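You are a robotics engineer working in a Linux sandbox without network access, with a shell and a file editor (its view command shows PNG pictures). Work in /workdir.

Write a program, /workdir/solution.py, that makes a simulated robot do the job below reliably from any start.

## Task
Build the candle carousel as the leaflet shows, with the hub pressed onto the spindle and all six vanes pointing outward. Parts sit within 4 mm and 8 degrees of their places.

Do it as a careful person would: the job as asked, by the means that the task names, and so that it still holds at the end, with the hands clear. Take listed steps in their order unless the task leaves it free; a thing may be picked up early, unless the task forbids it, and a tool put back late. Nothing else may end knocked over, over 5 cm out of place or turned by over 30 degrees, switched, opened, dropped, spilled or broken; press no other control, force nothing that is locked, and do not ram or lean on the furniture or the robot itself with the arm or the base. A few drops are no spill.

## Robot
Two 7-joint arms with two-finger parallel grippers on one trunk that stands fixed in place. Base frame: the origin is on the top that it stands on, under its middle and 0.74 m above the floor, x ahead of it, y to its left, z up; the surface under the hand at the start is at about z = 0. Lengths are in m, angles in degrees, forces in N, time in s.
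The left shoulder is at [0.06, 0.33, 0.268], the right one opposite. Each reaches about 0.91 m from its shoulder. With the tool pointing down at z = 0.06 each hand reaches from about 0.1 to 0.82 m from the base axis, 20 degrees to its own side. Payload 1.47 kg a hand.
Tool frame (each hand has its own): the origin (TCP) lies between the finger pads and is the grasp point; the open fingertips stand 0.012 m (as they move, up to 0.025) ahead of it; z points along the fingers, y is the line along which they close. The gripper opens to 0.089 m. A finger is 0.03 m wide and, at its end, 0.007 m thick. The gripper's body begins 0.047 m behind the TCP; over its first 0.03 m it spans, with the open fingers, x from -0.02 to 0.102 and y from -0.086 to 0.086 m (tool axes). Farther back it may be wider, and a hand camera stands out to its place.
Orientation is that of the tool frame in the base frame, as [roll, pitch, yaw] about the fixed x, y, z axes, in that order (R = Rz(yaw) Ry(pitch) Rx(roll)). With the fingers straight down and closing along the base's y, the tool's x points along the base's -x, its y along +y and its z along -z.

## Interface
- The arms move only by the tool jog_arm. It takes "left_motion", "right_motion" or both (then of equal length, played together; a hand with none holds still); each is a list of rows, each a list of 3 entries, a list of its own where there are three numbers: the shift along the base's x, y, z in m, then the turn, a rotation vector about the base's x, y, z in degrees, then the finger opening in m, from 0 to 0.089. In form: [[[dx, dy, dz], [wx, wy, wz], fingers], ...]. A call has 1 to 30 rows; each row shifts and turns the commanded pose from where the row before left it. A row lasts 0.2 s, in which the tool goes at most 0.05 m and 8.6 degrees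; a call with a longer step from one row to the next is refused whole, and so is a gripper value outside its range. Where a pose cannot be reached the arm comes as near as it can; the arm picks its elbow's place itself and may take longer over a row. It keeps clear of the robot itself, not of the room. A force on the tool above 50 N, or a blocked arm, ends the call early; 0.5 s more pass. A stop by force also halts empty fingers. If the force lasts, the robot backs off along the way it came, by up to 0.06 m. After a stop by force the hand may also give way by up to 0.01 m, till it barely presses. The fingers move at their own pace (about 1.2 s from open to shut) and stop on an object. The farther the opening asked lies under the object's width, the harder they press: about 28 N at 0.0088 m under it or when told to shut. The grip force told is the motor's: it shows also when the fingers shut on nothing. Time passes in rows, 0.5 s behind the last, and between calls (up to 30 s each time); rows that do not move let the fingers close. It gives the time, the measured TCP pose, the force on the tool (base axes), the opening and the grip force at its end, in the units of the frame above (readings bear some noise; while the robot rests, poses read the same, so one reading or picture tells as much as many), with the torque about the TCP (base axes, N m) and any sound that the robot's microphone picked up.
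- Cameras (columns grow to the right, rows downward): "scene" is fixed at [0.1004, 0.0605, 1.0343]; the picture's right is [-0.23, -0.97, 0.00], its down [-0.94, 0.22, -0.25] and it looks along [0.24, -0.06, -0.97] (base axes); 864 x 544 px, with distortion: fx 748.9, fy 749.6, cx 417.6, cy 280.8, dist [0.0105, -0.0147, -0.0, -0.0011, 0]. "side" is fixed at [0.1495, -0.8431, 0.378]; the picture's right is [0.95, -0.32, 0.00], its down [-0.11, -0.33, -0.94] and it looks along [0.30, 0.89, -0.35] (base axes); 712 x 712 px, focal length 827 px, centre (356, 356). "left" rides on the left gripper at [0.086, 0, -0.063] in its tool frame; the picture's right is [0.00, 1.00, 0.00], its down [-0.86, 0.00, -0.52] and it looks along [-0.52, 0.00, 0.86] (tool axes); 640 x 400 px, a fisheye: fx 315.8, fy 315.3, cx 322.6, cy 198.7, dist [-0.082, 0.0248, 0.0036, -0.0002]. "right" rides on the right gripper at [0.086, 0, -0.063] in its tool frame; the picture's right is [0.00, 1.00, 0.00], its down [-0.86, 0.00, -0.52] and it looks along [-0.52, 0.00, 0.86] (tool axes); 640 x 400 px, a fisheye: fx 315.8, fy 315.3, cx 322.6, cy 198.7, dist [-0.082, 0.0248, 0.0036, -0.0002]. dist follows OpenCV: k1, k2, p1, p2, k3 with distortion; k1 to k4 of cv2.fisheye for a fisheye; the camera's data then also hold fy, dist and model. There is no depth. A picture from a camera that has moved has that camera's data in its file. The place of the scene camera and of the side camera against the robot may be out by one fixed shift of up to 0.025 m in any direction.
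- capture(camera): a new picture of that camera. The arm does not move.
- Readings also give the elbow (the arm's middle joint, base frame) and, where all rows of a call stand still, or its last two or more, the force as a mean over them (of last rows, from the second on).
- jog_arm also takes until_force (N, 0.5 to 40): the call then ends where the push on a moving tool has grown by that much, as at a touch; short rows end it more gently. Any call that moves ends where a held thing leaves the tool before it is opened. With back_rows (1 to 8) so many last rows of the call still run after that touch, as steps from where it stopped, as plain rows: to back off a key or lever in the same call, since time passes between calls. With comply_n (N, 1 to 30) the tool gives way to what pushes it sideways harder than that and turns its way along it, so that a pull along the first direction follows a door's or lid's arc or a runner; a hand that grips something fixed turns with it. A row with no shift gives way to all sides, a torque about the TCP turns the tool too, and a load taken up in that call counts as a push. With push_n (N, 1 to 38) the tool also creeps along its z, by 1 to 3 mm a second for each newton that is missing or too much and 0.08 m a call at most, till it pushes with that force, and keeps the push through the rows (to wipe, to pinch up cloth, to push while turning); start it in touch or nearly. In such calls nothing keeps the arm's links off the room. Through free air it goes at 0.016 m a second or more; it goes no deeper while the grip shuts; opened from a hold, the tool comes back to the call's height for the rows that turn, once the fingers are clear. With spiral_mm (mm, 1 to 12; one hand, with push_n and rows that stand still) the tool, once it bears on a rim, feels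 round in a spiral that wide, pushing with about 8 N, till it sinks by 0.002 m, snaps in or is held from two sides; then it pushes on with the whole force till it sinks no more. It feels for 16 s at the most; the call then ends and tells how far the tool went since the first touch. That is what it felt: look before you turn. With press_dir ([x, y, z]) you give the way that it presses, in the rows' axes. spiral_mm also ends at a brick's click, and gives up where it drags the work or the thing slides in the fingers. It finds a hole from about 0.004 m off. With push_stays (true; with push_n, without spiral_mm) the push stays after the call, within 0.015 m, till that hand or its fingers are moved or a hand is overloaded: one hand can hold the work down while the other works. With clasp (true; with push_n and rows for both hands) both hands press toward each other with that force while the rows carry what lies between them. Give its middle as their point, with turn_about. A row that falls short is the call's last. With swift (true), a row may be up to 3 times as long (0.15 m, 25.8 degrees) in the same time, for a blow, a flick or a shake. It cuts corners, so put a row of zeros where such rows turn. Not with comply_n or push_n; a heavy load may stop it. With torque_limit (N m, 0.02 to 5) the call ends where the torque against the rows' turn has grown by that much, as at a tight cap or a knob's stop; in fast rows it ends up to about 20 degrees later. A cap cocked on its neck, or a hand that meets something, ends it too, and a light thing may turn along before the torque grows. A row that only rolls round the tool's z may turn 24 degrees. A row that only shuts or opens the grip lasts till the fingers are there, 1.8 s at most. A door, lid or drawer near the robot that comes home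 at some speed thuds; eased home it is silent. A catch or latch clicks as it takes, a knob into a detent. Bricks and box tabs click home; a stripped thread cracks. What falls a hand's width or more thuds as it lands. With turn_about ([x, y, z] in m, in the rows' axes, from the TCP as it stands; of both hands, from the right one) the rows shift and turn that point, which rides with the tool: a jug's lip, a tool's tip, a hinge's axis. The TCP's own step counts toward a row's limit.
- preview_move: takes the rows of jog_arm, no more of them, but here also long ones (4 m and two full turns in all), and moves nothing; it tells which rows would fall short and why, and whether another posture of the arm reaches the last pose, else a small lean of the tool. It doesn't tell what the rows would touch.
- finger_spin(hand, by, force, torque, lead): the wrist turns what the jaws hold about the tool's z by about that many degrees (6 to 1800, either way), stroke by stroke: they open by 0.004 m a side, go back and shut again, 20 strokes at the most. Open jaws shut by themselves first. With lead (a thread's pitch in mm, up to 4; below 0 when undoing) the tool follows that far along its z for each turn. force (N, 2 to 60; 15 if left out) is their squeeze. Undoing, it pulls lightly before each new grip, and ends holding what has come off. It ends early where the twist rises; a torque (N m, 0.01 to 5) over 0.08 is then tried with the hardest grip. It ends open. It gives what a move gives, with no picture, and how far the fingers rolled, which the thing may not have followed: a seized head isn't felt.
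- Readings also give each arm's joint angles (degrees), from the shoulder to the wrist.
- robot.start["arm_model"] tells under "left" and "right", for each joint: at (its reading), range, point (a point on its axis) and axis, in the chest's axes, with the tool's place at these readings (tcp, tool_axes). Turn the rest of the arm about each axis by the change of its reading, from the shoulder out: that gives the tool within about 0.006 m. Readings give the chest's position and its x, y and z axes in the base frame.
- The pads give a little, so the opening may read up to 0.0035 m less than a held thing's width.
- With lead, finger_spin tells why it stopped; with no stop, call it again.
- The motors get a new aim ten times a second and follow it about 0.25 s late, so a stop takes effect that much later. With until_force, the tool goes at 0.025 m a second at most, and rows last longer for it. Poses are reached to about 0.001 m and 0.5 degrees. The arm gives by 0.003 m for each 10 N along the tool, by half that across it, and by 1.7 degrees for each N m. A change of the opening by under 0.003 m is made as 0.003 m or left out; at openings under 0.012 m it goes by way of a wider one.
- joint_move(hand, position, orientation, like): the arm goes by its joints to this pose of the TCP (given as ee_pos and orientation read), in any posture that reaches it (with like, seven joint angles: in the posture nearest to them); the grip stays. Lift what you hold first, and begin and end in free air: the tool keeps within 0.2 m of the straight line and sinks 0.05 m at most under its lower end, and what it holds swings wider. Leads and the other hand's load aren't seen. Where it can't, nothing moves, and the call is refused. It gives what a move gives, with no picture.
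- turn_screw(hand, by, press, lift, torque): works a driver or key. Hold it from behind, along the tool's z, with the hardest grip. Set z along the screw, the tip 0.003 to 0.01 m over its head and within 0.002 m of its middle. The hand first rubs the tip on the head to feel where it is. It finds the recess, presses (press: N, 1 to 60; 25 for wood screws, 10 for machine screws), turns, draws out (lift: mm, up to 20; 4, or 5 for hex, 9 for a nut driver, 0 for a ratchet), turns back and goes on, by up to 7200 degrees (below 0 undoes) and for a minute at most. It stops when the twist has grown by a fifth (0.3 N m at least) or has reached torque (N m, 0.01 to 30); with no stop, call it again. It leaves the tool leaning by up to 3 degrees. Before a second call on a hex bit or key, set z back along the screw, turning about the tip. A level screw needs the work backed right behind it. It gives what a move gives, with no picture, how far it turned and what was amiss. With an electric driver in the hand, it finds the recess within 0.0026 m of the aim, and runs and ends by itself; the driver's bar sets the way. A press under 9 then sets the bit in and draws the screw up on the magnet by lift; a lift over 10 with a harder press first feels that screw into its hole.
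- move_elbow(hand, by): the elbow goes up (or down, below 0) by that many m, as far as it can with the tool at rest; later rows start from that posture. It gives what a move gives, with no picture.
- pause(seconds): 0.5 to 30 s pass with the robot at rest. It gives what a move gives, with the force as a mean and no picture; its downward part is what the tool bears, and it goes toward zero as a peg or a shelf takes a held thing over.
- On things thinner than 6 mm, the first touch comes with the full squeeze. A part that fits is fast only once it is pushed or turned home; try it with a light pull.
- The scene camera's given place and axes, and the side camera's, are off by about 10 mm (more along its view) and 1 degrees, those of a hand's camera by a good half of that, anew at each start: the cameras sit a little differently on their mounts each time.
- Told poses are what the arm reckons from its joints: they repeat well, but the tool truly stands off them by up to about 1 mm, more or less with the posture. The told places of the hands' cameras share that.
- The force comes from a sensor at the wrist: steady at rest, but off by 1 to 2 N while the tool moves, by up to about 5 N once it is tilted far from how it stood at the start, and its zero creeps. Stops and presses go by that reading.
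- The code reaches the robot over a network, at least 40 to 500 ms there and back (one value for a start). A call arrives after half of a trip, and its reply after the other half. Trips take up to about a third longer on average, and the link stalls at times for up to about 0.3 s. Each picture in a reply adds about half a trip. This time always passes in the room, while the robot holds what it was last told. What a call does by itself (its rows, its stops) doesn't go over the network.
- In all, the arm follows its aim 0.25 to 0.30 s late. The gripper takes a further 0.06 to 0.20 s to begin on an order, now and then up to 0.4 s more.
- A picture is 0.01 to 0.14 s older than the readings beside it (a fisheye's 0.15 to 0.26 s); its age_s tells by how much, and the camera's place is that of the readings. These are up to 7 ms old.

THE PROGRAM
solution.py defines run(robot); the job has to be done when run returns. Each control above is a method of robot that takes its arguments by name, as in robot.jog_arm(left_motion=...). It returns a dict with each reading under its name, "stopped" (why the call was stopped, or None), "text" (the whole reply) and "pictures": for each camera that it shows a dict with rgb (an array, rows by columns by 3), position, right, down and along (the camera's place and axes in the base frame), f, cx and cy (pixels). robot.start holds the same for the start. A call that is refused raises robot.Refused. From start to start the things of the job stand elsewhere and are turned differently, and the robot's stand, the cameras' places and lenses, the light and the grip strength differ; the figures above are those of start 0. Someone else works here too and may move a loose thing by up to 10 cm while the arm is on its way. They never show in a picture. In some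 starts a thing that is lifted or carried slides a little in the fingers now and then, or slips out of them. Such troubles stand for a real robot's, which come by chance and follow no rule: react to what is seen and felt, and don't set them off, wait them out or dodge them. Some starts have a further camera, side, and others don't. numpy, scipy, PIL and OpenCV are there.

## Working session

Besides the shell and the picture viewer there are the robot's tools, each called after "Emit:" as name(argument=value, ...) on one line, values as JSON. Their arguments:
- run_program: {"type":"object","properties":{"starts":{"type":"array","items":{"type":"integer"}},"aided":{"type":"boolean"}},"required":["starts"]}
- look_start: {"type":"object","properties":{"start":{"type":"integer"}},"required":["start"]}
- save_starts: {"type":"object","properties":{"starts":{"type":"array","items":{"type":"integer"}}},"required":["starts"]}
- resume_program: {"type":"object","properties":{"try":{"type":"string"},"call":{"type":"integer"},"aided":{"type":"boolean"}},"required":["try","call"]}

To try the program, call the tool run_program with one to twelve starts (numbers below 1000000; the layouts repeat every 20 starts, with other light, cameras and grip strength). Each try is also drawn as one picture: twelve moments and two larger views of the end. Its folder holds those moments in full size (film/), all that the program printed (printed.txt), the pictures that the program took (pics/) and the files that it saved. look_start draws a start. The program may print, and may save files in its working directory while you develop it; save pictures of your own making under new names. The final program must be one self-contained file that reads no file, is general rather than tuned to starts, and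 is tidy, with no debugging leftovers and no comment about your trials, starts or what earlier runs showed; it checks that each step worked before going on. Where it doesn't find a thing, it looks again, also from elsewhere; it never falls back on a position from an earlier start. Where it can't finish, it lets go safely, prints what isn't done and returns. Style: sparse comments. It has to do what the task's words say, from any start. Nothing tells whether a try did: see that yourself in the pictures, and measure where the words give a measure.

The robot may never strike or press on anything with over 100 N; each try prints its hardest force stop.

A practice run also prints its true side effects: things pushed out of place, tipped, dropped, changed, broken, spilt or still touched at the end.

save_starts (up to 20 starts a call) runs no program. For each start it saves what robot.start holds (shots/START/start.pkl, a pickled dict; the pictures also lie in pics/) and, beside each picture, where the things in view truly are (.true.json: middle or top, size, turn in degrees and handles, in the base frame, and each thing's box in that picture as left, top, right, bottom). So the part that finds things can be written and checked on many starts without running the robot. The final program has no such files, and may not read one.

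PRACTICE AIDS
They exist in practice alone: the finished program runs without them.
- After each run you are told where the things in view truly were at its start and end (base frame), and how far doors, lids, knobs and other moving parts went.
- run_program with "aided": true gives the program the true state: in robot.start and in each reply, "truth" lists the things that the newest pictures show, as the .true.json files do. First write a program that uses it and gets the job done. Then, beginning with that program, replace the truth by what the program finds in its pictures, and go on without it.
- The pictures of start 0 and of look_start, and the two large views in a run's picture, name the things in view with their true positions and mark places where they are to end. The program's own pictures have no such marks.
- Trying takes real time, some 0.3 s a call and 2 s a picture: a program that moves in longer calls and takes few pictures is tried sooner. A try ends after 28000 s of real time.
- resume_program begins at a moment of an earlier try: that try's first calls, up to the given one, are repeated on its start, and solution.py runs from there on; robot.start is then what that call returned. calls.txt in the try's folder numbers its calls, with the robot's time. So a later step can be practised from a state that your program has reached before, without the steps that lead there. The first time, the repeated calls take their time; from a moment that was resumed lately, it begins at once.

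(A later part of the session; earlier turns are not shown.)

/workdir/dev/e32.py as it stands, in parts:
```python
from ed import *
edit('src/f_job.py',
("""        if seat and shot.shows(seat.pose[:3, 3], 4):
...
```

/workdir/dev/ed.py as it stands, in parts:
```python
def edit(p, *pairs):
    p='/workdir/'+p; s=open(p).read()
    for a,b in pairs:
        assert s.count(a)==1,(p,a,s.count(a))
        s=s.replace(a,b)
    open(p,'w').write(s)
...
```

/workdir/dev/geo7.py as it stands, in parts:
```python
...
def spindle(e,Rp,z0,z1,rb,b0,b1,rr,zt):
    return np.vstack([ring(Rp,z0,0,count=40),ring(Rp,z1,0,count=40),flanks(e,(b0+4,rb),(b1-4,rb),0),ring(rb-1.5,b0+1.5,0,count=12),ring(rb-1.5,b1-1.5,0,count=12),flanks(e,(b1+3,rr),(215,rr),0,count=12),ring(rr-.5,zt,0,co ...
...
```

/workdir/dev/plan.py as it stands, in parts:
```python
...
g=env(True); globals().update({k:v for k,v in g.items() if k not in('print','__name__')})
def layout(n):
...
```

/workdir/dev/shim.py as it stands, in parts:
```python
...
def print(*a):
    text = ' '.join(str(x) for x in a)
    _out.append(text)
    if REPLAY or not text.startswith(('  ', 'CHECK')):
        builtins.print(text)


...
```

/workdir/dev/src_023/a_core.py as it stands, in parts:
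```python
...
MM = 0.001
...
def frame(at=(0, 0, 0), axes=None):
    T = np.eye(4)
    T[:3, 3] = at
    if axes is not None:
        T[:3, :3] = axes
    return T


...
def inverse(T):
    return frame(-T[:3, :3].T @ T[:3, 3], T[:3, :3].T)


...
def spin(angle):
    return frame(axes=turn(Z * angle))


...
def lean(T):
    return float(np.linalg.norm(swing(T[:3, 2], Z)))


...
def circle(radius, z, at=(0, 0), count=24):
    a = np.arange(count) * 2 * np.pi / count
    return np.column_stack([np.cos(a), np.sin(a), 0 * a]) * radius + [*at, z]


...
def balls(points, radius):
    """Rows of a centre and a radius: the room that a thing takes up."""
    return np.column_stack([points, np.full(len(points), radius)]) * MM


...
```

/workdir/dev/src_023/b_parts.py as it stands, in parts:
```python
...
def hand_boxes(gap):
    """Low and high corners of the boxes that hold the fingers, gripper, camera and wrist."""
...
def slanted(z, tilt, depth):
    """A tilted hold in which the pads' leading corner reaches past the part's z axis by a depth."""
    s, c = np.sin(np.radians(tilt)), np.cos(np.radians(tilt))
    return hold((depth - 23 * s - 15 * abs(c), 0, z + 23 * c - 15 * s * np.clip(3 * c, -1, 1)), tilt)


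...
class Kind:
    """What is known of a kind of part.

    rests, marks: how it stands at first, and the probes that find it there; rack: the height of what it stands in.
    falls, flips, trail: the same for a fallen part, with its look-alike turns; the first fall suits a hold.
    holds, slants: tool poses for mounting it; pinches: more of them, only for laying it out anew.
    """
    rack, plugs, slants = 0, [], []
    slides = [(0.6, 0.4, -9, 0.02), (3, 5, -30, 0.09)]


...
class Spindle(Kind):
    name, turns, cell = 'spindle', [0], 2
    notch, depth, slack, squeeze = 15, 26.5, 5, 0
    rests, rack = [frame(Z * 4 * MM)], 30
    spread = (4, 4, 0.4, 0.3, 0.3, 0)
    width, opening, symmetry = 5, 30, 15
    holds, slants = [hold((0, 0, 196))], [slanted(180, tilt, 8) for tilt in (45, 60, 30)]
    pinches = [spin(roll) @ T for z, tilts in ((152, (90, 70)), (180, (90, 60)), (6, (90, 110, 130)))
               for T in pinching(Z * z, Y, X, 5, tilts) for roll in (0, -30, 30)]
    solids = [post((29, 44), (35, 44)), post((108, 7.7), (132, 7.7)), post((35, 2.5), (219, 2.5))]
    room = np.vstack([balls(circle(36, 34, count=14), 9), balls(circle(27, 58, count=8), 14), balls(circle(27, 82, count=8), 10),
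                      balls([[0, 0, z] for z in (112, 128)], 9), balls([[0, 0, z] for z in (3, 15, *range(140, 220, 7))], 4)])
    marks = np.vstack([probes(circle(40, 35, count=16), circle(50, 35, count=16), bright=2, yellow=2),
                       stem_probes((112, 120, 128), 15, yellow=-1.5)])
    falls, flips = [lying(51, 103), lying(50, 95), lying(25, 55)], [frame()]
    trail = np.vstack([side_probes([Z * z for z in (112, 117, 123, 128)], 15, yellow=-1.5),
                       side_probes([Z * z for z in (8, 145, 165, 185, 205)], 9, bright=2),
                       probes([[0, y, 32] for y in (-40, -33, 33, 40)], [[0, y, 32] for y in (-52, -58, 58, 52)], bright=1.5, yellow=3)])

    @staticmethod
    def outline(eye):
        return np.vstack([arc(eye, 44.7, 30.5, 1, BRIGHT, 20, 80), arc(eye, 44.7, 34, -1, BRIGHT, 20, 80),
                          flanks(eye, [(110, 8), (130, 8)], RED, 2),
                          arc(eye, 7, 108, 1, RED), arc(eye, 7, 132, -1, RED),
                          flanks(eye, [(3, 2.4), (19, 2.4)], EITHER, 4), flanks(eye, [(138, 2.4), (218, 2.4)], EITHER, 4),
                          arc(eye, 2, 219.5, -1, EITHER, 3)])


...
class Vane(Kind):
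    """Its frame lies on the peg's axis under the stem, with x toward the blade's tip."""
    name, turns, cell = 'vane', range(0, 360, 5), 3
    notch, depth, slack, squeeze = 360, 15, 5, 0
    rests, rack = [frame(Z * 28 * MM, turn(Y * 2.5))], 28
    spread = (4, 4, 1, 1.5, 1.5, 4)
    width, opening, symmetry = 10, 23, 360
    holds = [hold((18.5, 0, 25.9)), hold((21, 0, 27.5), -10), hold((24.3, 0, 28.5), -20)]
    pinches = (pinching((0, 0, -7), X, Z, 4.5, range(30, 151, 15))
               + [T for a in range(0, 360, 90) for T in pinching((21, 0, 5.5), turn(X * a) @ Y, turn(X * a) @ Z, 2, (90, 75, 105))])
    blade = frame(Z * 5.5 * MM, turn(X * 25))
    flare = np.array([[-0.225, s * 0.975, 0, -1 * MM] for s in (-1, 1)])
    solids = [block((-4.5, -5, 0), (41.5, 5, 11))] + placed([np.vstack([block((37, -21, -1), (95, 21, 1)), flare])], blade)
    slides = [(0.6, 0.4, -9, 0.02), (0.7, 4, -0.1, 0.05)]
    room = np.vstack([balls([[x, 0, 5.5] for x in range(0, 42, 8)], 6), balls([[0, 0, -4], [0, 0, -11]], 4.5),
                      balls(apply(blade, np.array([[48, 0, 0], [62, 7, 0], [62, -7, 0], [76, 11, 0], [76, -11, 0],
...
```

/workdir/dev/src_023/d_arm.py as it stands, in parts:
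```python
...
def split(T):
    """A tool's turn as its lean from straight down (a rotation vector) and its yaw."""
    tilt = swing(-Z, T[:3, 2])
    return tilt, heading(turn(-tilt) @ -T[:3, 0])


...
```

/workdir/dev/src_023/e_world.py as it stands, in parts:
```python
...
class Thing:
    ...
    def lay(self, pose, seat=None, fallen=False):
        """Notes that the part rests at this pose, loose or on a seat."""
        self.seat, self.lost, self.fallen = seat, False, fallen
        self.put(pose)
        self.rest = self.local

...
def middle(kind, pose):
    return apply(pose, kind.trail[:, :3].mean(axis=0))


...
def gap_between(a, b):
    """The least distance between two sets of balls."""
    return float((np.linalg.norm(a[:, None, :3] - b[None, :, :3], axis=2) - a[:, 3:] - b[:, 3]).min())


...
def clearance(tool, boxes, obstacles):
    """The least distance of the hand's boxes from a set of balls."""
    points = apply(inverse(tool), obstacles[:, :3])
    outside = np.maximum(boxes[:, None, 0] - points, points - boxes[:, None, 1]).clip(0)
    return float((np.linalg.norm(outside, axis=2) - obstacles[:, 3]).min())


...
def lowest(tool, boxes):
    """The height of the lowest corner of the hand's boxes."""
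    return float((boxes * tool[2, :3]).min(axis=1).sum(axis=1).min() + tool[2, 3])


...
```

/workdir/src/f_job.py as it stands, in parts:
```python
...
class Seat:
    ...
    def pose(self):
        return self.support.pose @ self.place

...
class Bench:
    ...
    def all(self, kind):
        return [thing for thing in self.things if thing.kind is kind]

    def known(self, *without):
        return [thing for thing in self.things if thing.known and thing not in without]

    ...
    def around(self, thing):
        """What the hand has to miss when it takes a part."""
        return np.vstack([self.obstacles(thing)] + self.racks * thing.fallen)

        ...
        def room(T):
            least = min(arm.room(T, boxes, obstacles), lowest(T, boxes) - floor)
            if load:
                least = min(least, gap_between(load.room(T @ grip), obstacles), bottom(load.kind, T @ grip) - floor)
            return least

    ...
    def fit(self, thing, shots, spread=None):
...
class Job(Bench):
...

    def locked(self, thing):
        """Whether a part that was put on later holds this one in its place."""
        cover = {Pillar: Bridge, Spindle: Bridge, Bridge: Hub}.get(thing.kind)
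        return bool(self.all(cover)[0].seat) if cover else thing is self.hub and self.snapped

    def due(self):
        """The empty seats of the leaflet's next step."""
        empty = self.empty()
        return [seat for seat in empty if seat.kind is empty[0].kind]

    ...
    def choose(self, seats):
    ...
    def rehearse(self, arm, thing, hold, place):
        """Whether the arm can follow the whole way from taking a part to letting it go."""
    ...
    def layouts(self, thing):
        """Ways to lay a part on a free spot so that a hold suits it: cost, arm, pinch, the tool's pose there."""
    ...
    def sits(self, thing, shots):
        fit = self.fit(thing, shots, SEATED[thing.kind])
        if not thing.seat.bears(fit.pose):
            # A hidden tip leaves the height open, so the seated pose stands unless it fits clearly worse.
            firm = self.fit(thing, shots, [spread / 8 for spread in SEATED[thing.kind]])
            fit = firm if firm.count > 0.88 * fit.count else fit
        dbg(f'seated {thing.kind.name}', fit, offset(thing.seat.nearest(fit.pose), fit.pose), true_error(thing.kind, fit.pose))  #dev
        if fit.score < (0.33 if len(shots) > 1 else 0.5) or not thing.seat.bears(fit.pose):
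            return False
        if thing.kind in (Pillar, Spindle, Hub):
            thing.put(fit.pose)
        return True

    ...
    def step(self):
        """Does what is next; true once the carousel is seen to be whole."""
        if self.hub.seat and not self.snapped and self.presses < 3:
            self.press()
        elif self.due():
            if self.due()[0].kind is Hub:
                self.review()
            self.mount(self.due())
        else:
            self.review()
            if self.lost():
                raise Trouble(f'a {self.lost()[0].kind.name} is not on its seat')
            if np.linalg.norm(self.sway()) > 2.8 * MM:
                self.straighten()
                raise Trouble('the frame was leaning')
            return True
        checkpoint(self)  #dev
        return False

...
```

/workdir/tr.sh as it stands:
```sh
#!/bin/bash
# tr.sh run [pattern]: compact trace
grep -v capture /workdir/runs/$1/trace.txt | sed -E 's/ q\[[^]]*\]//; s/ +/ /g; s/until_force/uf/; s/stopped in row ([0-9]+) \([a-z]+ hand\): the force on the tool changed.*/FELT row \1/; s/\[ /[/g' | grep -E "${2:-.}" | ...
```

```bash
cd /workdir/dev; cat > e33.py <<'EOF'
from ed import *
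edit('src/f_job.py',
("""        if fit.score < (0.33 if len(shots) > 1 else 0.5) or not""","""        if fit.score < (thing.kind.proof if len(shots) > 1 else 0.5) or not"""),
("""thing is self.hub and self.snapped
""","""thing is self.hub and self.pressed()
"""),
("""    def locked(self, thing):
""","""    def pressed(self):
        return self.snapped or self.presses >= 3

    def locked(self, thing):
"""),
("""        if self.hub.seat and not self.snapped and self.presses < 3:
""","""        if self.hub.seat and not self.pressed():
"""))
edit('src/b_parts.py',
("""    rack, plugs, slants = 0, [], []
""","""    rack, plugs, slants, proof = 0, [], [], 0.43
"""),
("""    holds, slants: tool poses for mounting it; pinches: more of them, only for laying it out anew.
""","""    holds, slants: tool poses for mounting it; pinches: more of them, only for laying it out anew.
    proof: the share of its outline that pictures from all round have to show for it to count as seated.
"""),
("""[slanted(180, tilt, 8) for tilt in (45, 60, 30)]""","""[slanted(z, tilt, 8) for z, tilt in ((155, 45), (155, 36), (172, 36), (168, 45))]"""),
("""    width, opening, symmetry = 10, 23, 360
""","""    width, opening, symmetry, proof = 10, 23, 360, 0.33
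"""))
EOF
PYTHONPATH=. python3 e33.py; cd ..; python3 build.py DROP=s STOP=8; cat dev/t22.py | head -50
```

```text
1929 lines
"""Dry run of plans for fallen parts."""
from plan import *
import time
rng=np.random.default_rng(int(sys.argv[1]))
g['dbg']=lambda *a:None
cases=[(Pillar,0,lying(9)),(Spindle,2,lying(51,103)),(Taper,5,lying(7)),(Taper,5,frame()),(Hub,8,frame(Z*.028,turn(Y*90))),(Hub,8,frame(Z*.036,turn(Y*146))),
 (Vane,10,Vane.falls[0]),(Vane,10,frame(Z*.0125,turn(X*169))),(Vane,10,frame(Z*.0125,turn(X*-169))),(Vane,10,frame(Z*.005,turn(Y*-8)@turn(X*83))),(Vane,13,frame(Z*.012,turn(X*140)))]
for K,step,rest in cases:
    job=layout(int(rng.choice([0,1,3,6])))
    for t in job.known():
        if t.kind.rack: job.racks.append(balls(circle(12,t.kind.rack-12,t.pose[:2,3]/MM,6),12))
    for k in range(step):
        seat=job.due()[0]; thing=[t for t in job.all(seat.kind) if not t.seat][0]; thing.lay(seat.pose,seat)
    thing=[t for t in job.all(K) if not t.seat][0]
    while True:
        y=rng.uniform(.05,.4)*(-1 if K is Vane else 1); thing.lay(frame([rng.uniform(.18,.47),y,0])@spin(rng.uniform(0,360))@rest,fallen=True)
        if gap_between(thing.room(),job.around(thing))>0: break
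    t0=time.time(); cost,th,seat,arm,h,turned=job.choose(job.due()); first=job.cost(arm,thing.pose@h,K.opening,job.around(thing))
    print(K.name,round(lean(rest)),np.round(middle(K,thing.pose)[:2],2),f'direct {arm.side} {cost:.1f} pick {first:.1f} tilt {np.linalg.norm(split(thing.pose@h)[0]):.0f}',end=' | ')
    cost,arm,pinch,place=min(job.layouts(thing),key=lambda w:w[0]); P=place@inverse(pinch)
    print(f'lay {arm.side} {cost:.1f} pinch {[i for i,p in enumerate(K.pinches) if p is pinch]} tilt {np.linalg.norm(split(thing.pose@pinch)[0]):.0f}->{np.linalg.norm(split(place)[0]):.0f} lean {lean(P):.0f} low {(thing.room(P)@[0,0,1,-1]).min()/MM:.0f}',np.round(middle(K,P)[:2],2),job.rehearse(arm,thing,pinch,place),f'{time.time()-t0:.0f}s')
```

```bash
cd /workdir/dev; cat > t30.py <<'EOF'
"""Dry run of plans for a fallen spindle."""
from plan import *
import time
rng=np.random.default_rng(int(sys.argv[1]))
g['dbg']=lambda *a:None
K=Spindle
for h in K.slants: print('own clearance', clearance(h, hand_boxes(K.opening)[2:], K.room)/MM, 'low', lowest(K.falls[0]@h, hand_boxes(K.opening))/MM)
for _ in range(12):
    job=layout(int(rng.choice([0,1,3,6])))
    for t in job.known():
        if t.kind.rack: job.racks.append(balls(circle(12,t.kind.rack-12,t.pose[:2,3]/MM,6),12))
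    for k in range(2):
        seat=job.due()[0]; thing=[t for t in job.all(seat.kind) if not t.seat][0]; thing.lay(seat.pose,seat)
    thing=job.spindle
    while True:
        thing.lay(frame([rng.uniform(.18,.47),rng.uniform(.1,.4),0])@spin(rng.uniform(0,360))@K.falls[0],fallen=True)
        if gap_between(thing.room(),job.around(thing))>0: break
    t0=time.time(); cost,th,seat,arm,h,turned=job.choose(job.due()); first=job.cost(arm,thing.pose@h,K.opening,job.around(thing))
    print(np.round(middle(K,thing.pose)[:2],2),f'direct {arm.side} {cost:.1f} pick {first:.1f} tilt {np.linalg.norm(split(h)[0]):.0f} z {h[2,3]/MM:.0f}',end=' | ')
    cost,arm,pinch,place=min(job.layouts(thing),key=lambda w:w[0]); P=place@inverse(pinch)
    print(f'lay {arm.side} {cost:.1f} pinch {[i for i,p in enumerate(K.pinches) if p is pinch]} tilt {np.linalg.norm(split(thing.pose@pinch)[0]):.0f}->{np.linalg.norm(split(place)[0]):.0f} lean {lean(P):.0f} low {(thing.room(P)@[0,0,1,-1]).min()/MM:.0f}',np.round(middle(K,P)[:2],2),job.rehearse(arm,thing,pinch,place),f'{time.time()-t0:.0f}s')
EOF
python3 t30.py 1
```

```text
own clearance 15.089672279230713 low 7.754141142389367
own clearance 9.703945360410517 low 7.907398785918114
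own clearance 10.011912725645796 low 4.08323086207241
own clearance 15.125061259899958 low 4.829777435919117
[0.35 0.36] direct left 0.9 pick 0.1 tilt 36 z 182 | lay left 1.0 pinch [31] tilt 30->30 lean 103 low 1 [0.36 0.4 ] True 4s
[0.37 0.37] direct left 0.6 pick 0.0 tilt 45 z 161 | lay left 1.1 pinch [0] tilt 13->13 lean 103 low 1 [ 0.16 -0.16] True 4s
[0.29 0.21] direct left 3.0 pick 2.4 tilt 45 z 161 | lay left 0.6 pinch [27] tilt 13->13 lean 103 low 1 [0.28 0.16] True 5s
[0.23 0.05] direct left 6.1 pick 5.3 tilt 36 z 182 | lay left 0.1 pinch [24] tilt 13->13 lean 103 low 1 [ 0.16 -0.08] True 3s
[0.3  0.22] direct left 19.0 pick 18.3 tilt 45 z 161 | lay left 2.2 pinch [24] tilt 13->13 lean 103 low 1 [0.36 0.4 ] True 3s
[0.19 0.27] direct left 8.1 pick 7.5 tilt 45 z 161 | lay left 0.8 pinch [36] tilt 27->27 lean 103 low 1 [0.36 0.4 ] True 4s
[0.21 0.13] direct right 0.6 pick 0.0 tilt 45 z 161 | lay right 0.1 pinch [24] tilt 13->13 lean 103 low 1 [ 0.16 -0.08] True 4s
[0.26 0.42] direct left 1.0 pick 0.4 tilt 45 z 161 | lay left 0.8 pinch [26] tilt 32->32 lean 103 low 1 [ 0.16 -0.16] True 4s
[0.16 0.42] direct left 0.7 pick 0.1 tilt 45 z 161 | lay left 1.7 pinch [38] tilt 38->38 lean 103 low 1 [0.36 0.24] True 4s
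[0.26 0.51] direct left 0.8 pick 0.3 tilt 45 z 161 | lay left 1.0 pinch [9] tilt 33->33 lean 103 low 2 [0.36 0.4 ] True 4s
[0.11 0.12] direct right 14.7 pick 14.1 tilt 45 z 161 | lay right 0.1 pinch [24] tilt 13->13 lean 103 low 1 [ 0.16 -0.08] True 4s
[0.2  0.27] direct right 7.8 pick 7.3 tilt 45 z 161 | lay left 2.1 pinch [34] tilt 30->30 lean 103 low 1 [0.36 0.24] True 4s
```

Emit:
run_program(starts=[148,149,150,151,152,153,154,155], aided=true)

```text
start 148: the program ran to its end; ended at 962 s after 582 calls; force stops 0; side effects: none; picture: runs/024_start148/film.png
truly, at the start (base frame, m): carousel base middle [0.351, -0.008, 0.02], turned -82.0 degrees; pillar middle [0.44, 0.385, 0.094], turned -90.0 degrees; pillar middle [0.44, 0.335, 0.094], turned -90.0 degrees; beeswax taper middle [0.44, 0.28, 0.044], turned -90.0 degrees; beeswax taper middle [0.44, 0.238, 0.044], turned -90.0 degrees; beeswax taper middle [0.44, 0.196, 0.044], turned -90.0 degrees; beeswax taper middle [0.44, 0.154, 0.044], turned -90.0 degrees; tree spindle middle [0.295, 0.35, 0.114], turned -90.0 degrees; top bridge middle [0.324, 0.256, 0.006], turned 17.0 degrees; vane middle [0.273, -0.206, 0.026], turned -90.0 degrees; vane middle [0.335, -0.206, 0.026], turned -90.0 degrees; vane middle [0.397, -0.206, 0.026], turned -90.0 degrees; vane middle [0.273, -0.348, 0.026], turned -90.0 degrees; vane middle [0.335, -0.348, 0.026], turned -90.0 degrees; vane middle [0.397, -0.348, 0.026], turned -90.0 degrees; vane hub middle [0.258, 0.153, 0.021], turned -86.0 degrees
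truly, at the end (base frame, m): carousel base middle [0.351, -0.008, 0.02], turned -82.0 degrees; pillar middle [0.342, 0.053, 0.096], turned -142.0 degrees; pillar middle [0.36, -0.07, 0.096], turned -142.0 degrees; beeswax taper middle [0.417, -0.057, 0.062], turned -142.0 degrees; beeswax taper middle [0.302, -0.074, 0.062], turned -142.0 degrees; beeswax taper middle [0.286, 0.041, 0.062], turned 160.0 degrees; beeswax taper middle [0.4, 0.057, 0.062], turned -20.0 degrees; tree spindle middle [0.351, -0.008, 0.116], turned -18.0 degrees; top bridge middle [0.351, -0.008, 0.172], turned -82.0 degrees; vane middle [0.336, -0.07, 0.225], turned -104.0 degrees; vane middle [0.289, -0.025, 0.225], turned -164.0 degrees; vane middle [0.414, 0.011, 0.224], turned 16.0 degrees; vane middle [0.367, 0.056, 0.224], turned 76.0 degrees; vane middle [0.398, -0.052, 0.225], turned -44.0 degrees; vane middle [0.305, 0.038, 0.225], turned 136.0 degrees; vane hub middle [0.351, -0.007, 0.223], turned -104.0 degrees
Setback: DEV DROP spindle
Setback: no hand could bring the spindle to its place as it lay
The carousel is built.
calls 582 pics 128 wall 1152 cpu 112

start 149: the program ran to its end; ended at 864 s after 498 calls; force stops 0; side effects: none; picture: runs/024_start149/film.png
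truly, at the start (base frame, m): carousel base middle [0.308, -0.015, 0.02], turned -95.0 degrees; pillar middle [0.44, 0.385, 0.094], turned -90.0 degrees; pillar middle [0.44, 0.335, 0.094], turned -90.0 degrees; beeswax taper middle [0.44, 0.28, 0.044], turned -90.0 degrees; beeswax taper middle [0.44, 0.238, 0.044], turned -90.0 degrees; beeswax taper middle [0.44, 0.196, 0.044], turned -90.0 degrees; beeswax taper middle [0.44, 0.154, 0.044], turned -90.0 degrees; tree spindle middle [0.295, 0.35, 0.114], turned -90.0 degrees; top bridge middle [0.313, 0.229, 0.006], turned -11.0 degrees; vane middle [0.273, -0.206, 0.026], turned -90.0 degrees; vane middle [0.335, -0.206, 0.026], turned -90.0 degrees; vane middle [0.397, -0.206, 0.026], turned -90.0 degrees; vane middle [0.273, -0.348, 0.026], turned -90.0 degrees; vane middle [0.335, -0.348, 0.026], turned -90.0 degrees; vane middle [0.397, -0.348, 0.026], turned -90.0 degrees; vane hub middle [0.215, 0.143, 0.021], turned -87.0 degrees
truly, at the end (base frame, m): carousel base middle [0.308, -0.015, 0.02], turned -95.0 degrees; pillar middle [0.302, -0.077, 0.096], turned -155.0 degrees; pillar middle [0.313, 0.047, 0.096], turned -140.0 degrees; beeswax taper middle [0.245, -0.068, 0.062], turned 161.0 degrees; beeswax taper middle [0.255, 0.047, 0.062], turned 167.0 degrees; beeswax taper middle [0.361, -0.077, 0.062], turned -35.0 degrees; beeswax taper middle [0.37, 0.038, 0.062], turned -35.0 degrees; tree spindle middle [0.307, -0.014, 0.116], turned -74.0 degrees; top bridge middle [0.308, -0.014, 0.172], turned -95.0 degrees; vane middle [0.316, 0.051, 0.224], turned 83.0 degrees; vane middle [0.248, -0.039, 0.225], turned -157.0 degrees; vane middle [0.36, -0.052, 0.225], turned -37.0 degrees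; vane middle [0.367, 0.012, 0.224], turned 23.0 degrees; vane middle [0.3, -0.078, 0.225], turned -97.0 degrees; vane middle [0.256, 0.026, 0.225], turned 143.0 degrees; vane hub middle [0.308, -0.014, 0.223], turned -97.0 degrees
Setback: DEV DROP spindle
The carousel is built.
calls 498 pics 110 wall 1039 cpu 87

start 150: the program ran to its end; ended at 818 s after 543 calls; force stops 0; side effects: none; picture: runs/024_start150/film.png
truly, at the start (base frame, m): carousel base middle [0.308, -0.025, 0.02], turned -94.0 degrees; pillar middle [0.44, 0.385, 0.094], turned -90.0 degrees; pillar middle [0.44, 0.335, 0.094], turned -90.0 degrees; beeswax taper middle [0.44, 0.28, 0.044], turned -90.0 degrees; beeswax taper middle [0.44, 0.238, 0.044], turned -90.0 degrees; beeswax taper middle [0.44, 0.196, 0.044], turned -90.0 degrees; beeswax taper middle [0.44, 0.154, 0.044], turned -90.0 degrees; tree spindle middle [0.295, 0.35, 0.114], turned -90.0 degrees; top bridge middle [0.255, 0.249, 0.006], turned -2.0 degrees; vane middle [0.273, -0.206, 0.026], turned -90.0 degrees; vane middle [0.335, -0.206, 0.026], turned -90.0 degrees; vane middle [0.397, -0.206, 0.026], turned -90.0 degrees; vane middle [0.273, -0.348, 0.026], turned -90.0 degrees; vane middle [0.335, -0.348, 0.026], turned -90.0 degrees; vane middle [0.397, -0.348, 0.026], turned -90.0 degrees; vane hub middle [0.18, 0.148, 0.021], turned -69.0 degrees
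truly, at the end (base frame, m): carousel base middle [0.308, -0.025, 0.02], turned -94.0 degrees; pillar middle [0.304, -0.087, 0.096], turned -154.0 degrees; pillar middle [0.313, 0.037, 0.096], turned -139.0 degrees; beeswax taper middle [0.246, -0.079, 0.062], turned 161.0 degrees; beeswax taper middle [0.254, 0.036, 0.062], turned -170.0 degrees; beeswax taper middle [0.362, -0.087, 0.062], turned -124.0 degrees; beeswax taper middle [0.37, 0.028, 0.062], turned -34.0 degrees; tree spindle middle [0.309, -0.026, 0.116], turned 130.0 degrees; top bridge middle [0.309, -0.026, 0.172], turned 86.0 degrees; vane middle [0.256, 0.011, 0.225], turned 145.0 degrees; vane middle [0.25, -0.053, 0.225], turned -155.0 degrees; vane middle [0.315, 0.038, 0.225], turned 85.0 degrees; vane middle [0.368, 0.001, 0.224], turned 25.0 degrees; vane middle [0.362, -0.063, 0.224], turned -35.0 degrees; vane middle [0.304, -0.091, 0.224], turned -95.0 degrees; vane hub middle [0.309, -0.026, 0.223], turned -95.0 degrees
Setback: DEV DROP spindle
Setback: the spindle does not seem to sit right
The carousel is built.
calls 543 pics 123 wall 991 cpu 86

start 151: the program ran to its end; ended at 1240 s after 734 calls; force stops 0; side effects: none; picture: runs/024_start151/film.png
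truly, at the start (base frame, m): carousel base middle [0.298, -0.017, 0.02], turned -89.0 degrees; pillar middle [0.44, 0.385, 0.094], turned -90.0 degrees; pillar middle [0.44, 0.335, 0.094], turned -90.0 degrees; beeswax taper middle [0.44, 0.28, 0.044], turned -90.0 degrees; beeswax taper middle [0.44, 0.238, 0.044], turned -90.0 degrees; beeswax taper middle [0.44, 0.196, 0.044], turned -90.0 degrees; beeswax taper middle [0.44, 0.154, 0.044], turned -90.0 degrees; tree spindle middle [0.295, 0.35, 0.114], turned -90.0 degrees; top bridge middle [0.282, 0.245, 0.006], turned 2.0 degrees; vane middle [0.273, -0.206, 0.026], turned -90.0 degrees; vane middle [0.335, -0.206, 0.026], turned -90.0 degrees; vane middle [0.397, -0.206, 0.026], turned -90.0 degrees; vane middle [0.273, -0.348, 0.026], turned -90.0 degrees; vane middle [0.335, -0.348, 0.026], turned -90.0 degrees; vane middle [0.397, -0.348, 0.026], turned -90.0 degrees; vane hub middle [0.14, 0.038, 0.021], turned -95.0 degrees
truly, at the end (base frame, m): carousel base middle [0.298, -0.017, 0.02], turned -89.0 degrees; pillar middle [0.297, 0.045, 0.096], turned -149.0 degrees; pillar middle [0.3, -0.079, 0.096], turned -149.0 degrees; beeswax taper middle [0.239, 0.04, 0.062], turned -164.0 degrees; beeswax taper middle [0.241, -0.076, 0.062], turned 151.0 degrees; beeswax taper middle [0.357, -0.074, 0.062], turned -164.0 degrees; beeswax taper middle [0.355, 0.042, 0.062], turned -29.0 degrees; tree spindle middle [0.299, -0.017, 0.116], turned 47.0 degrees; top bridge middle [0.299, -0.017, 0.172], turned -89.0 degrees; vane middle [0.24, -0.043, 0.225], turned -157.0 degrees; vane middle [0.307, 0.047, 0.225], turned 83.0 degrees; vane middle [0.351, -0.056, 0.224], turned -37.0 degrees; vane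 middle [0.359, 0.008, 0.224], turned 23.0 degrees; vane middle [0.292, -0.082, 0.225], turned -97.0 degrees; vane middle [0.248, 0.022, 0.225], turned 143.0 degrees; vane hub middle [0.299, -0.017, 0.223], turned -97.0 degrees
Setback: DEV DROP spindle
Setback: a spindle is not in sight
Setback: a spindle is not in sight
Setback: no hand could bring the spindle to its place as it lay
The carousel is built.
calls 734 pics 166 wall 1436 cpu 175

start 152: the program ran to its end; ended at 1009 s after 637 calls; force stops 0; side effects: none; picture: runs/024_start152/film.png
truly, at the start (base frame, m): carousel base middle [0.304, -0.016, 0.02], turned -78.0 degrees; pillar middle [0.44, 0.385, 0.094], turned -90.0 degrees; pillar middle [0.44, 0.335, 0.094], turned -90.0 degrees; beeswax taper middle [0.44, 0.28, 0.044], turned -90.0 degrees; beeswax taper middle [0.44, 0.238, 0.044], turned -90.0 degrees; beeswax taper middle [0.44, 0.196, 0.044], turned -90.0 degrees; beeswax taper middle [0.44, 0.154, 0.044], turned -90.0 degrees; tree spindle middle [0.295, 0.35, 0.114], turned -90.0 degrees; top bridge middle [0.304, 0.257, 0.006], turned -14.0 degrees; vane middle [0.273, -0.206, 0.026], turned -90.0 degrees; vane middle [0.335, -0.206, 0.026], turned -90.0 degrees; vane middle [0.397, -0.206, 0.026], turned -90.0 degrees; vane middle [0.273, -0.348, 0.026], turned -90.0 degrees; vane middle [0.335, -0.348, 0.026], turned -90.0 degrees; vane middle [0.397, -0.348, 0.026], turned -90.0 degrees; vane hub middle [0.263, 0.15, 0.021], turned -91.0 degrees
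truly, at the end (base frame, m): carousel base middle [0.304, -0.016, 0.02], turned -78.0 degrees; pillar middle [0.317, -0.076, 0.096], turned -153.0 degrees; pillar middle [0.291, 0.045, 0.096], turned -138.0 degrees; beeswax taper middle [0.373, -0.061, 0.062], turned -138.0 degrees; beeswax taper middle [0.349, 0.053, 0.062], turned -138.0 degrees; beeswax taper middle [0.235, 0.029, 0.062], turned 161.0 degrees; beeswax taper middle [0.259, -0.085, 0.062], turned 162.0 degrees; tree spindle middle [0.304, -0.015, 0.116], turned -33.0 degrees; top bridge middle [0.304, -0.015, 0.172], turned -78.0 degrees; vane middle [0.313, 0.05, 0.224], turned 82.0 degrees; vane middle [0.244, -0.038, 0.225], turned -158.0 degrees; vane middle [0.355, -0.054, 0.225], turned -38.0 degrees; vane middle [0.364, 0.01, 0.225], turned 22.0 degrees; vane middle [0.295, -0.079, 0.225], turned -98.0 degrees; vane middle [0.253, 0.026, 0.224], turned 142.0 degrees; vane hub middle [0.304, -0.014, 0.223], turned -98.0 degrees
Setback: DEV DROP spindle
Setback: no hand could bring the spindle to its place as it lay
Setback: no hand could bring the spindle to its place as it lay
The carousel is built.
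calls 637 pics 145 wall 1243 cpu 136

start 153: the program ran to its end; ended at 908 s after 565 calls; force stops 0; side effects: none; picture: runs/024_start153/film.png
truly, at the start (base frame, m): carousel base middle [0.347, -0.023, 0.02], turned -88.0 degrees; pillar middle [0.44, 0.385, 0.094], turned -90.0 degrees; pillar middle [0.44, 0.335, 0.094], turned -90.0 degrees; beeswax taper middle [0.44, 0.28, 0.044], turned -90.0 degrees; beeswax taper middle [0.44, 0.238, 0.044], turned -90.0 degrees; beeswax taper middle [0.44, 0.196, 0.044], turned -90.0 degrees; beeswax taper middle [0.44, 0.154, 0.044], turned -90.0 degrees; tree spindle middle [0.295, 0.35, 0.114], turned -90.0 degrees; top bridge middle [0.309, 0.16, 0.006], turned 2.0 degrees; vane middle [0.273, -0.206, 0.026], turned -90.0 degrees; vane middle [0.335, -0.206, 0.026], turned -90.0 degrees; vane middle [0.397, -0.206, 0.026], turned -90.0 degrees; vane middle [0.273, -0.348, 0.026], turned -90.0 degrees; vane middle [0.335, -0.348, 0.026], turned -90.0 degrees; vane middle [0.397, -0.348, 0.026], turned -90.0 degrees; vane hub middle [0.178, 0.074, 0.021], turned -65.0 degrees
truly, at the end (base frame, m): carousel base middle [0.347, -0.023, 0.02], turned -88.0 degrees; pillar middle [0.345, 0.038, 0.096], turned -148.0 degrees; pillar middle [0.349, -0.086, 0.096], turned -148.0 degrees; beeswax taper middle [0.291, -0.083, 0.062], turned -163.0 degrees; beeswax taper middle [0.403, 0.036, 0.062], turned -103.0 degrees; beeswax taper middle [0.287, 0.032, 0.062], turned 152.0 degrees; beeswax taper middle [0.407, -0.079, 0.062], turned 167.0 degrees; tree spindle middle [0.347, -0.024, 0.116], turned -28.0 degrees; top bridge middle [0.347, -0.024, 0.172], turned 92.0 degrees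; vane middle [0.329, -0.086, 0.225], turned -106.0 degrees; vane middle [0.284, -0.039, 0.224], turned -166.0 degrees; vane middle [0.41, -0.008, 0.225], turned 14.0 degrees; vane middle [0.365, 0.039, 0.225], turned 74.0 degrees; vane middle [0.392, -0.07, 0.225], turned -46.0 degrees; vane middle [0.302, 0.023, 0.224], turned 134.0 degrees; vane hub middle [0.347, -0.024, 0.223], turned -106.0 degrees
Setback: DEV DROP spindle
Setback: no hand could bring the spindle to its place as it lay
The carousel is built.
calls 565 pics 127 wall 1100 cpu 110

start 154: the program ran to its end; ended at 864 s after 493 calls; force stops 0; side effects: none; picture: runs/024_start154/film.png
truly, at the start (base frame, m): carousel base middle [0.336, -0.018, 0.02], turned -89.0 degrees; pillar middle [0.44, 0.385, 0.094], turned -90.0 degrees; pillar middle [0.44, 0.335, 0.094], turned -90.0 degrees; beeswax taper middle [0.44, 0.28, 0.044], turned -90.0 degrees; beeswax taper middle [0.44, 0.238, 0.044], turned -90.0 degrees; beeswax taper middle [0.44, 0.196, 0.044], turned -90.0 degrees; beeswax taper middle [0.44, 0.154, 0.044], turned -90.0 degrees; tree spindle middle [0.295, 0.35, 0.114], turned -90.0 degrees; top bridge middle [0.312, 0.181, 0.006], turned 26.0 degrees; vane middle [0.273, -0.206, 0.026], turned -90.0 degrees; vane middle [0.335, -0.206, 0.026], turned -90.0 degrees; vane middle [0.397, -0.206, 0.026], turned -90.0 degrees; vane middle [0.273, -0.348, 0.026], turned -90.0 degrees; vane middle [0.335, -0.348, 0.026], turned -90.0 degrees; vane middle [0.397, -0.348, 0.026], turned -90.0 degrees; vane hub middle [0.189, 0.133, 0.021], turned -95.0 degrees
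truly, at the end (base frame, m): carousel base middle [0.336, -0.018, 0.02], turned -89.0 degrees; pillar middle [0.335, 0.044, 0.096], turned -148.0 degrees; pillar middle [0.338, -0.081, 0.096], turned -148.0 degrees; beeswax taper middle [0.277, 0.038, 0.062], turned 167.0 degrees; beeswax taper middle [0.28, -0.078, 0.062], turned -148.0 degrees; beeswax taper middle [0.396, -0.075, 0.062], turned -28.0 degrees; beeswax taper middle [0.393, 0.041, 0.062], turned -29.0 degrees; tree spindle middle [0.337, -0.018, 0.116], turned -96.0 degrees; top bridge middle [0.337, -0.019, 0.172], turned 91.0 degrees; vane middle [0.35, 0.045, 0.225], turned 79.0 degrees; vane middle [0.276, -0.039, 0.225], turned -161.0 degrees; vane middle [0.398, 0.003, 0.224], turned 19.0 degrees; vane middle [0.324, -0.082, 0.225], turned -101.0 degrees; vane middle [0.386, -0.061, 0.225], turned -41.0 degrees; vane middle [0.288, 0.025, 0.225], turned 139.0 degrees; vane hub middle [0.337, -0.018, 0.223], turned -101.0 degrees
Setback: DEV DROP spindle
The carousel is built.
calls 493 pics 111 wall 1059 cpu 86

start 155: the program ran to its end; ended at 746 s after 555 calls; force stops 0; side effects: none; picture: runs/024_start155/film.png
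truly, at the start (base frame, m): carousel base middle [0.36, -0.018, 0.02], turned -95.0 degrees; pillar middle [0.44, 0.385, 0.094], turned -90.0 degrees; pillar middle [0.44, 0.335, 0.094], turned -90.0 degrees; beeswax taper middle [0.44, 0.28, 0.044], turned -90.0 degrees; beeswax taper middle [0.44, 0.238, 0.044], turned -90.0 degrees; beeswax taper middle [0.44, 0.196, 0.044], turned -90.0 degrees; beeswax taper middle [0.44, 0.154, 0.044], turned -90.0 degrees; tree spindle middle [0.295, 0.35, 0.114], turned -90.0 degrees; top bridge middle [0.234, 0.223, 0.006], turned -18.0 degrees; vane middle [0.273, -0.206, 0.026], turned -90.0 degrees; vane middle [0.335, -0.206, 0.026], turned -90.0 degrees; vane middle [0.397, -0.206, 0.026], turned -90.0 degrees; vane middle [0.273, -0.348, 0.026], turned -90.0 degrees; vane middle [0.335, -0.348, 0.026], turned -90.0 degrees; vane middle [0.397, -0.348, 0.026], turned -90.0 degrees; vane hub middle [0.189, 0.105, 0.021], turned -125.0 degrees
truly, at the end (base frame, m): carousel base middle [0.36, -0.018, 0.02], turned -95.0 degrees; pillar middle [0.366, 0.044, 0.096], turned -140.0 degrees; pillar middle [0.355, -0.08, 0.096], turned -140.0 degrees; beeswax taper middle [0.297, -0.07, 0.062], turned 160.0 degrees; beeswax taper middle [0.308, 0.045, 0.062], turned 175.0 degrees; beeswax taper middle [0.412, -0.082, 0.062], turned -35.0 degrees; beeswax taper middle [0.424, 0.034, 0.062], turned -35.0 degrees; tree spindle middle [0.36, -0.018, 0.116], turned 119.0 degrees; top bridge middle [0.361, -0.018, 0.172], turned 85.0 degrees; vane middle [0.273, -0.206, 0.026], turned -90.0 degrees; vane middle [0.335, -0.206, 0.026], turned -90.0 degrees; vane middle [0.397, -0.206, 0.026], turned -90.0 degrees; vane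 middle [0.273, -0.348, 0.026], turned -90.0 degrees; vane middle [0.335, -0.348, 0.026], turned -90.0 degrees; vane middle [0.397, -0.348, 0.026], turned -90.0 degrees; vane hub middle [0.2, 0.121, 0.021], turned -180.0 degrees
Setback: DEV DROP spindle
Setback: the hub is not where it was
Setback: no hand could bring the hub to its place as it lay
Setback: the right arm has no free way
Setback: the right arm has no free way
Setback: the right arm has no free way
Setback: the right arm has no free way
Setback: the right arm has no free way
RuntimeError: dev stop
calls 555 pics 102 wall 937 cpu 99
```

```bash
cd /workdir; W=230 ./tr.sh 024_start155 | awk '/hub is not where/{c=1} c' | grep -vE 'seated|^ (vane|base):' | sed -E 's/x \[[^]]*\]//' | awk '/no free way/{n++} n<2' | cut -c1-215 | tail -52
```

```text
 #472 preview right hand would fall short: row 11, 12 (row 11: joint 6, 7 at its end (1 is at the shoulder); short by 0.001 m and 6.0 degrees; another posture of the arm reaches the last pose)
 #473 preview right hand would fall short: row 13, 14 (row 13: joint 6, 7 at its end (1 is at the shoulder); short by 0.001 m and 4.0 degrees; another posture of the arm reaches the last pose)
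 #474 preview right hand would fall short: row 13, 14 (row 13: joint 6, 7 at its end (1 is at the shoulder); short by 0.001 m and 8.0 degrees; another posture of the arm reaches the last pose)
 #475 preview right hand would fall short: row 13, 14 (row 13: joint 6, 7 at its end (1 is at the shoulder); short by 0.001 m and 8.0 degrees; another posture of the arm reaches the last pose)
 #476 preview right hand would fall short: row 13, 14 (row 13: joint 6, 7 at its end (1 is at the shoulder); short by 0.002 m and 8.0 degrees; another posture of the arm reaches the last pose)
 #477 preview right hand would fall short: row 15, 16 (row 15: joint 6, 7 at its end (1 is at the shoulder); short by 0.001 m and 8.0 degrees; another posture of the arm reaches the last pose)
 #478 preview right hand would fall short: row 15, 16 (row 15: joint 6, 7 at its end (1 is at the shoulder); short by 0.001 m and 7.0 degrees; another posture of the arm reaches the last pose)
 #479 preview right hand would fall short: row 12, 13, 14, 15, 16, 17, 18, 19, 20 (row 12: joint 6, 7 at its end (1 is at the shoulder); short by 0.002 m and 8.0 degrees; another posture of the arm reaches the last
 #480 preview right hand would fall short: row 11, 12, 13, 14, 15, 16, 17, 18, 19, 20 (row 11: joint 6, 7 at its end (1 is at the shoulder); short by 0.001 m and 6.0 degrees; another posture of the arm reaches the 
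 #481 preview right hand would fall short: row 15, 16, 17, 18, 19, 20, 21, 22, 23 (row 15: joint 6, 7 at its end (1 is at the shoulder); short by 0.001 m and 3.0 degrees; another posture of the arm reaches the last
 #482 preview right hand would fall short: row 13, 14, 15, 16, 17, 18, 19, 20, 21, 22 (row 13: joint 6, 7 at its end (1 is at the shoulder); short by 0.001 m and 8.0 degrees; another posture of the arm reaches the 
 #483 preview right hand would fall short: row 13, 14, 15, 16, 17, 18, 19, 20, 21, 22 (row 13: joint 6, 7 at its end (1 is at the shoulder); short by 0.002 m and 4.0 degrees; another posture of the arm reaches the 
 #484 preview right hand would fall short: row 13, 14, 15, 16, 17, 18, 19, 20, 21, 22 (row 13: joint 6, 7 at its end (1 is at the shoulder); short by 0.001 m and 7.0 degrees; another posture of the arm reaches the 
 #485 preview right hand would fall short: row 17, 18, 19, 20, 21, 22, 23, 24, 25 (row 17: joint 6, 7 at its end (1 is at the shoulder); short by 0.001 m and 7.0 degrees; another posture of the arm reaches the last
 #486 preview right hand would fall short: row 14, 15, 16, 17, 18, 19, 20, 21, 22, 23, 24 (row 14: joint 6, 7 at its end (1 is at the shoulder); short by 0.001 m and 4.0 degrees; another posture of the arm reaches 
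 #487 preview right hand would fall short: row 6, 7, 8 (row 6: joint 6, 7 at its end (1 is at the shoulder); short by 0.024 m and 5.0 degrees; another posture of the arm reaches the last pose)
 #488 preview right hand would fall short: row 12, 13, 14, 15, 16 (row 12: joint 6, 7 at its end (1 is at the shoulder); short by 0.024 m and 0.0 degrees; another posture of the arm reaches the last pose)
 #489 preview right hand would fall short: row 11, 12, 13, 14, 15, 16 (row 11: joint 6, 7 at its end (1 is at the shoulder); short by 0.001 m and 6.0 degrees; another posture of the arm reaches the last pose)
 #490 preview right hand would fall short: row 12, 13, 15, 16, 17, 18 (row 12: joint 6, 7 at its end (1 is at the shoulder); short by 0.001 m and 6.0 degrees; another posture of the arm reaches the last pose)
 #491 preview right hand would fall short: row 8, 9, 10 (row 8: joint 6, 7 at its end (1 is at the shoulder); short by 0.028 m and 6.0 degrees; another posture of the arm reaches the last pose)
 #492 preview right hand would fall short: row 14, 15, 16, 17, 18 (row 14: joint 6, 7 at its end (1 is at the shoulder); short by 0.036 m and 0.0 degrees; another posture of the arm reaches the last pose)
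 #493 preview right hand would fall short: row 13, 14, 15, 16, 17, 18 (row 13: joint 6, 7 at its end (1 is at the shoulder); short by 0.001 m and 6.0 degrees; another posture of the arm reaches the last pose)
 #494 preview right hand would fall short: row 14, 15, 17, 18, 19, 20 (row 14: joint 6, 7 at its end (1 is at the shoulder); short by 0.001 m and 6.0 degrees; another posture of the arm reaches the last pose)
Setback: the right arm has no free way
 #495 t723 jog r 3r p[350.6 -212.7 359.3] o[180. 0. -10.] F[0.3 -0.4 0. ] gap 88.9/0 e0.54 
 #496 preview right hand would fall short: row 8, 9 (row 8: joint 1, 6 at its end (1 is at the shoulder); short by 0.007 m and 2.0 degrees; another posture of the arm reaches the last pose)
 #498 t728 jog r 16r p[306. -30.4 332.9] o[179.9 -7.2 -80.1] F[0.3 -0.3 0. ] gap 88.9/0 e0.53 
 #501 t731 jog r 10r p[350.4 -212.7 326.5] o[179.9 -0.2 -10.1] F[0.4 -0.3 -0.1] gap 88.9/0 e0.55 
 #503 preview right hand would fall short: row 11, 12 (row 11: joint 6, 7 at its end (1 is at the shoulder); short by 0.002 m and 4.0 degrees; another posture of the arm reaches the last pose)
 #504 preview right hand would fall short: row 11, 12 (row 11: joint 6, 7 at its end (1 is at the shoulder); short by 0.001 m and 6.0 degrees; another posture of the arm reaches the last pose)
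 #505 preview right hand would fall short: row 13, 14 (row 13: joint 6, 7 at its end (1 is at the shoulder); short by 0.002 m and 4.0 degrees; another posture of the arm reaches the last pose)
 #506 preview right hand would fall short: row 13, 14 (row 13: joint 6, 7 at its end (1 is at the shoulder); short by 0.001 m and 8.0 degrees; another posture of the arm reaches the last pose)
 #507 preview right hand would fall short: row 13, 14 (row 13: joint 6, 7 at its end (1 is at the shoulder); short by 0.002 m and 8.0 degrees; another posture of the arm reaches the last pose)
 #508 preview right hand would fall short: row 13, 14 (row 13: joint 6, 7 at its end (1 is at the shoulder); short by 0.002 m and 8.0 degrees; another posture of the arm reaches the last pose)
 #509 preview right hand would fall short: row 15, 16 (row 15: joint 6, 7 at its end (1 is at the shoulder); short by 0.002 m and 8.0 degrees; another posture of the arm reaches the last pose)
 #510 preview right hand would fall short: row 14, 15, 16 (row 14: joint 6, 7 at its end (1 is at the shoulder); short by 0.001 m and 3.0 degrees; another posture of the arm reaches the last pose)
 #511 preview right hand would fall short: row 12, 13, 14, 15, 16, 17, 18, 19, 20 (row 12: joint 6, 7 at its end (1 is at the shoulder); short by 0.002 m and 8.0 degrees; another posture of the arm reaches the last
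 #512 preview right hand would fall short: row 11, 12, 13, 14, 15, 16, 17, 18, 19, 20 (row 11: joint 6, 7 at its end (1 is at the shoulder); short by 0.001 m and 6.0 degrees; another posture of the arm reaches the 
 #513 preview right hand would fall short: row 15, 16, 17, 18, 19, 20, 21, 22, 23 (row 15: joint 6, 7 at its end (1 is at the shoulder); short by 0.001 m and 4.0 degrees; another posture of the arm reaches the last
 #514 preview right hand would fall short: row 13, 14, 15, 16, 17, 18, 19, 20, 21, 22 (row 13: joint 6, 7 at its end (1 is at the shoulder); short by 0.002 m and 8.0 degrees; another posture of the arm reaches the 
 #515 preview right hand would fall short: row 13, 14, 15, 16, 17, 18, 19, 20, 21, 22 (row 13: joint 6, 7 at its end (1 is at the shoulder); short by 0.002 m and 4.0 degrees; another posture of the arm reaches the 
 #516 preview right hand would fall short: row 13, 14, 15, 16, 17, 18, 19, 20, 21, 22 (row 13: joint 6, 7 at its end (1 is at the shoulder); short by 0.001 m and 7.0 degrees; another posture of the arm reaches the 
 #517 preview right hand would fall short: row 17, 18, 19, 20, 21, 22, 23, 24, 25 (row 17: joint 6, 7 at its end (1 is at the shoulder); short by 0.001 m and 7.0 degrees; another posture of the arm reaches the last
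 #518 preview right hand would fall short: row 14, 15, 16, 17, 18, 19, 20, 21, 22, 23, 24 (row 14: joint 6, 7 at its end (1 is at the shoulder); short by 0.001 m and 4.0 degrees; another posture of the arm reaches 
 #519 preview right hand would fall short: row 6, 7, 8 (row 6: joint 6, 7 at its end (1 is at the shoulder); short by 0.024 m and 5.0 degrees; another posture of the arm reaches the last pose)
 #520 preview right hand would fall short: row 12, 13, 14, 15, 16 (row 12: joint 6, 7 at its end (1 is at the shoulder); short by 0.025 m and 0.0 degrees; another posture of the arm reaches the last pose)
 #521 preview right hand would fall short: row 11, 12, 13, 14, 15, 16 (row 11: joint 6, 7 at its end (1 is at the shoulder); short by 0.001 m and 6.0 degrees; another posture of the arm reaches the last pose)
 #522 preview right hand would fall short: row 12, 13, 15, 16, 17, 18 (row 12: joint 6, 7 at its end (1 is at the shoulder); short by 0.001 m and 7.0 degrees; another posture of the arm reaches the last pose)
 #523 preview right hand would fall short: row 8, 9, 10 (row 8: joint 6, 7 at its end (1 is at the shoulder); short by 0.029 m and 6.0 degrees; another posture of the arm reaches the last pose)
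 #524 preview right hand would fall short: row 14, 15, 16, 17, 18 (row 14: joint 6, 7 at its end (1 is at the shoulder); short by 0.037 m and 0.0 degrees; another posture of the arm reaches the last pose)
 #525 preview right hand would fall short: row 13, 14, 15, 16, 17, 18 (row 13: joint 6, 7 at its end (1 is at the shoulder); short by 0.001 m and 6.0 degrees; another posture of the arm reaches the last pose)
 #526 preview right hand would fall short: row 14, 15, 17, 18, 19, 20 (row 14: joint 6, 7 at its end (1 is at the shoulder); short by 0.001 m and 7.0 degrees; another posture of the arm reaches the last pose)
```

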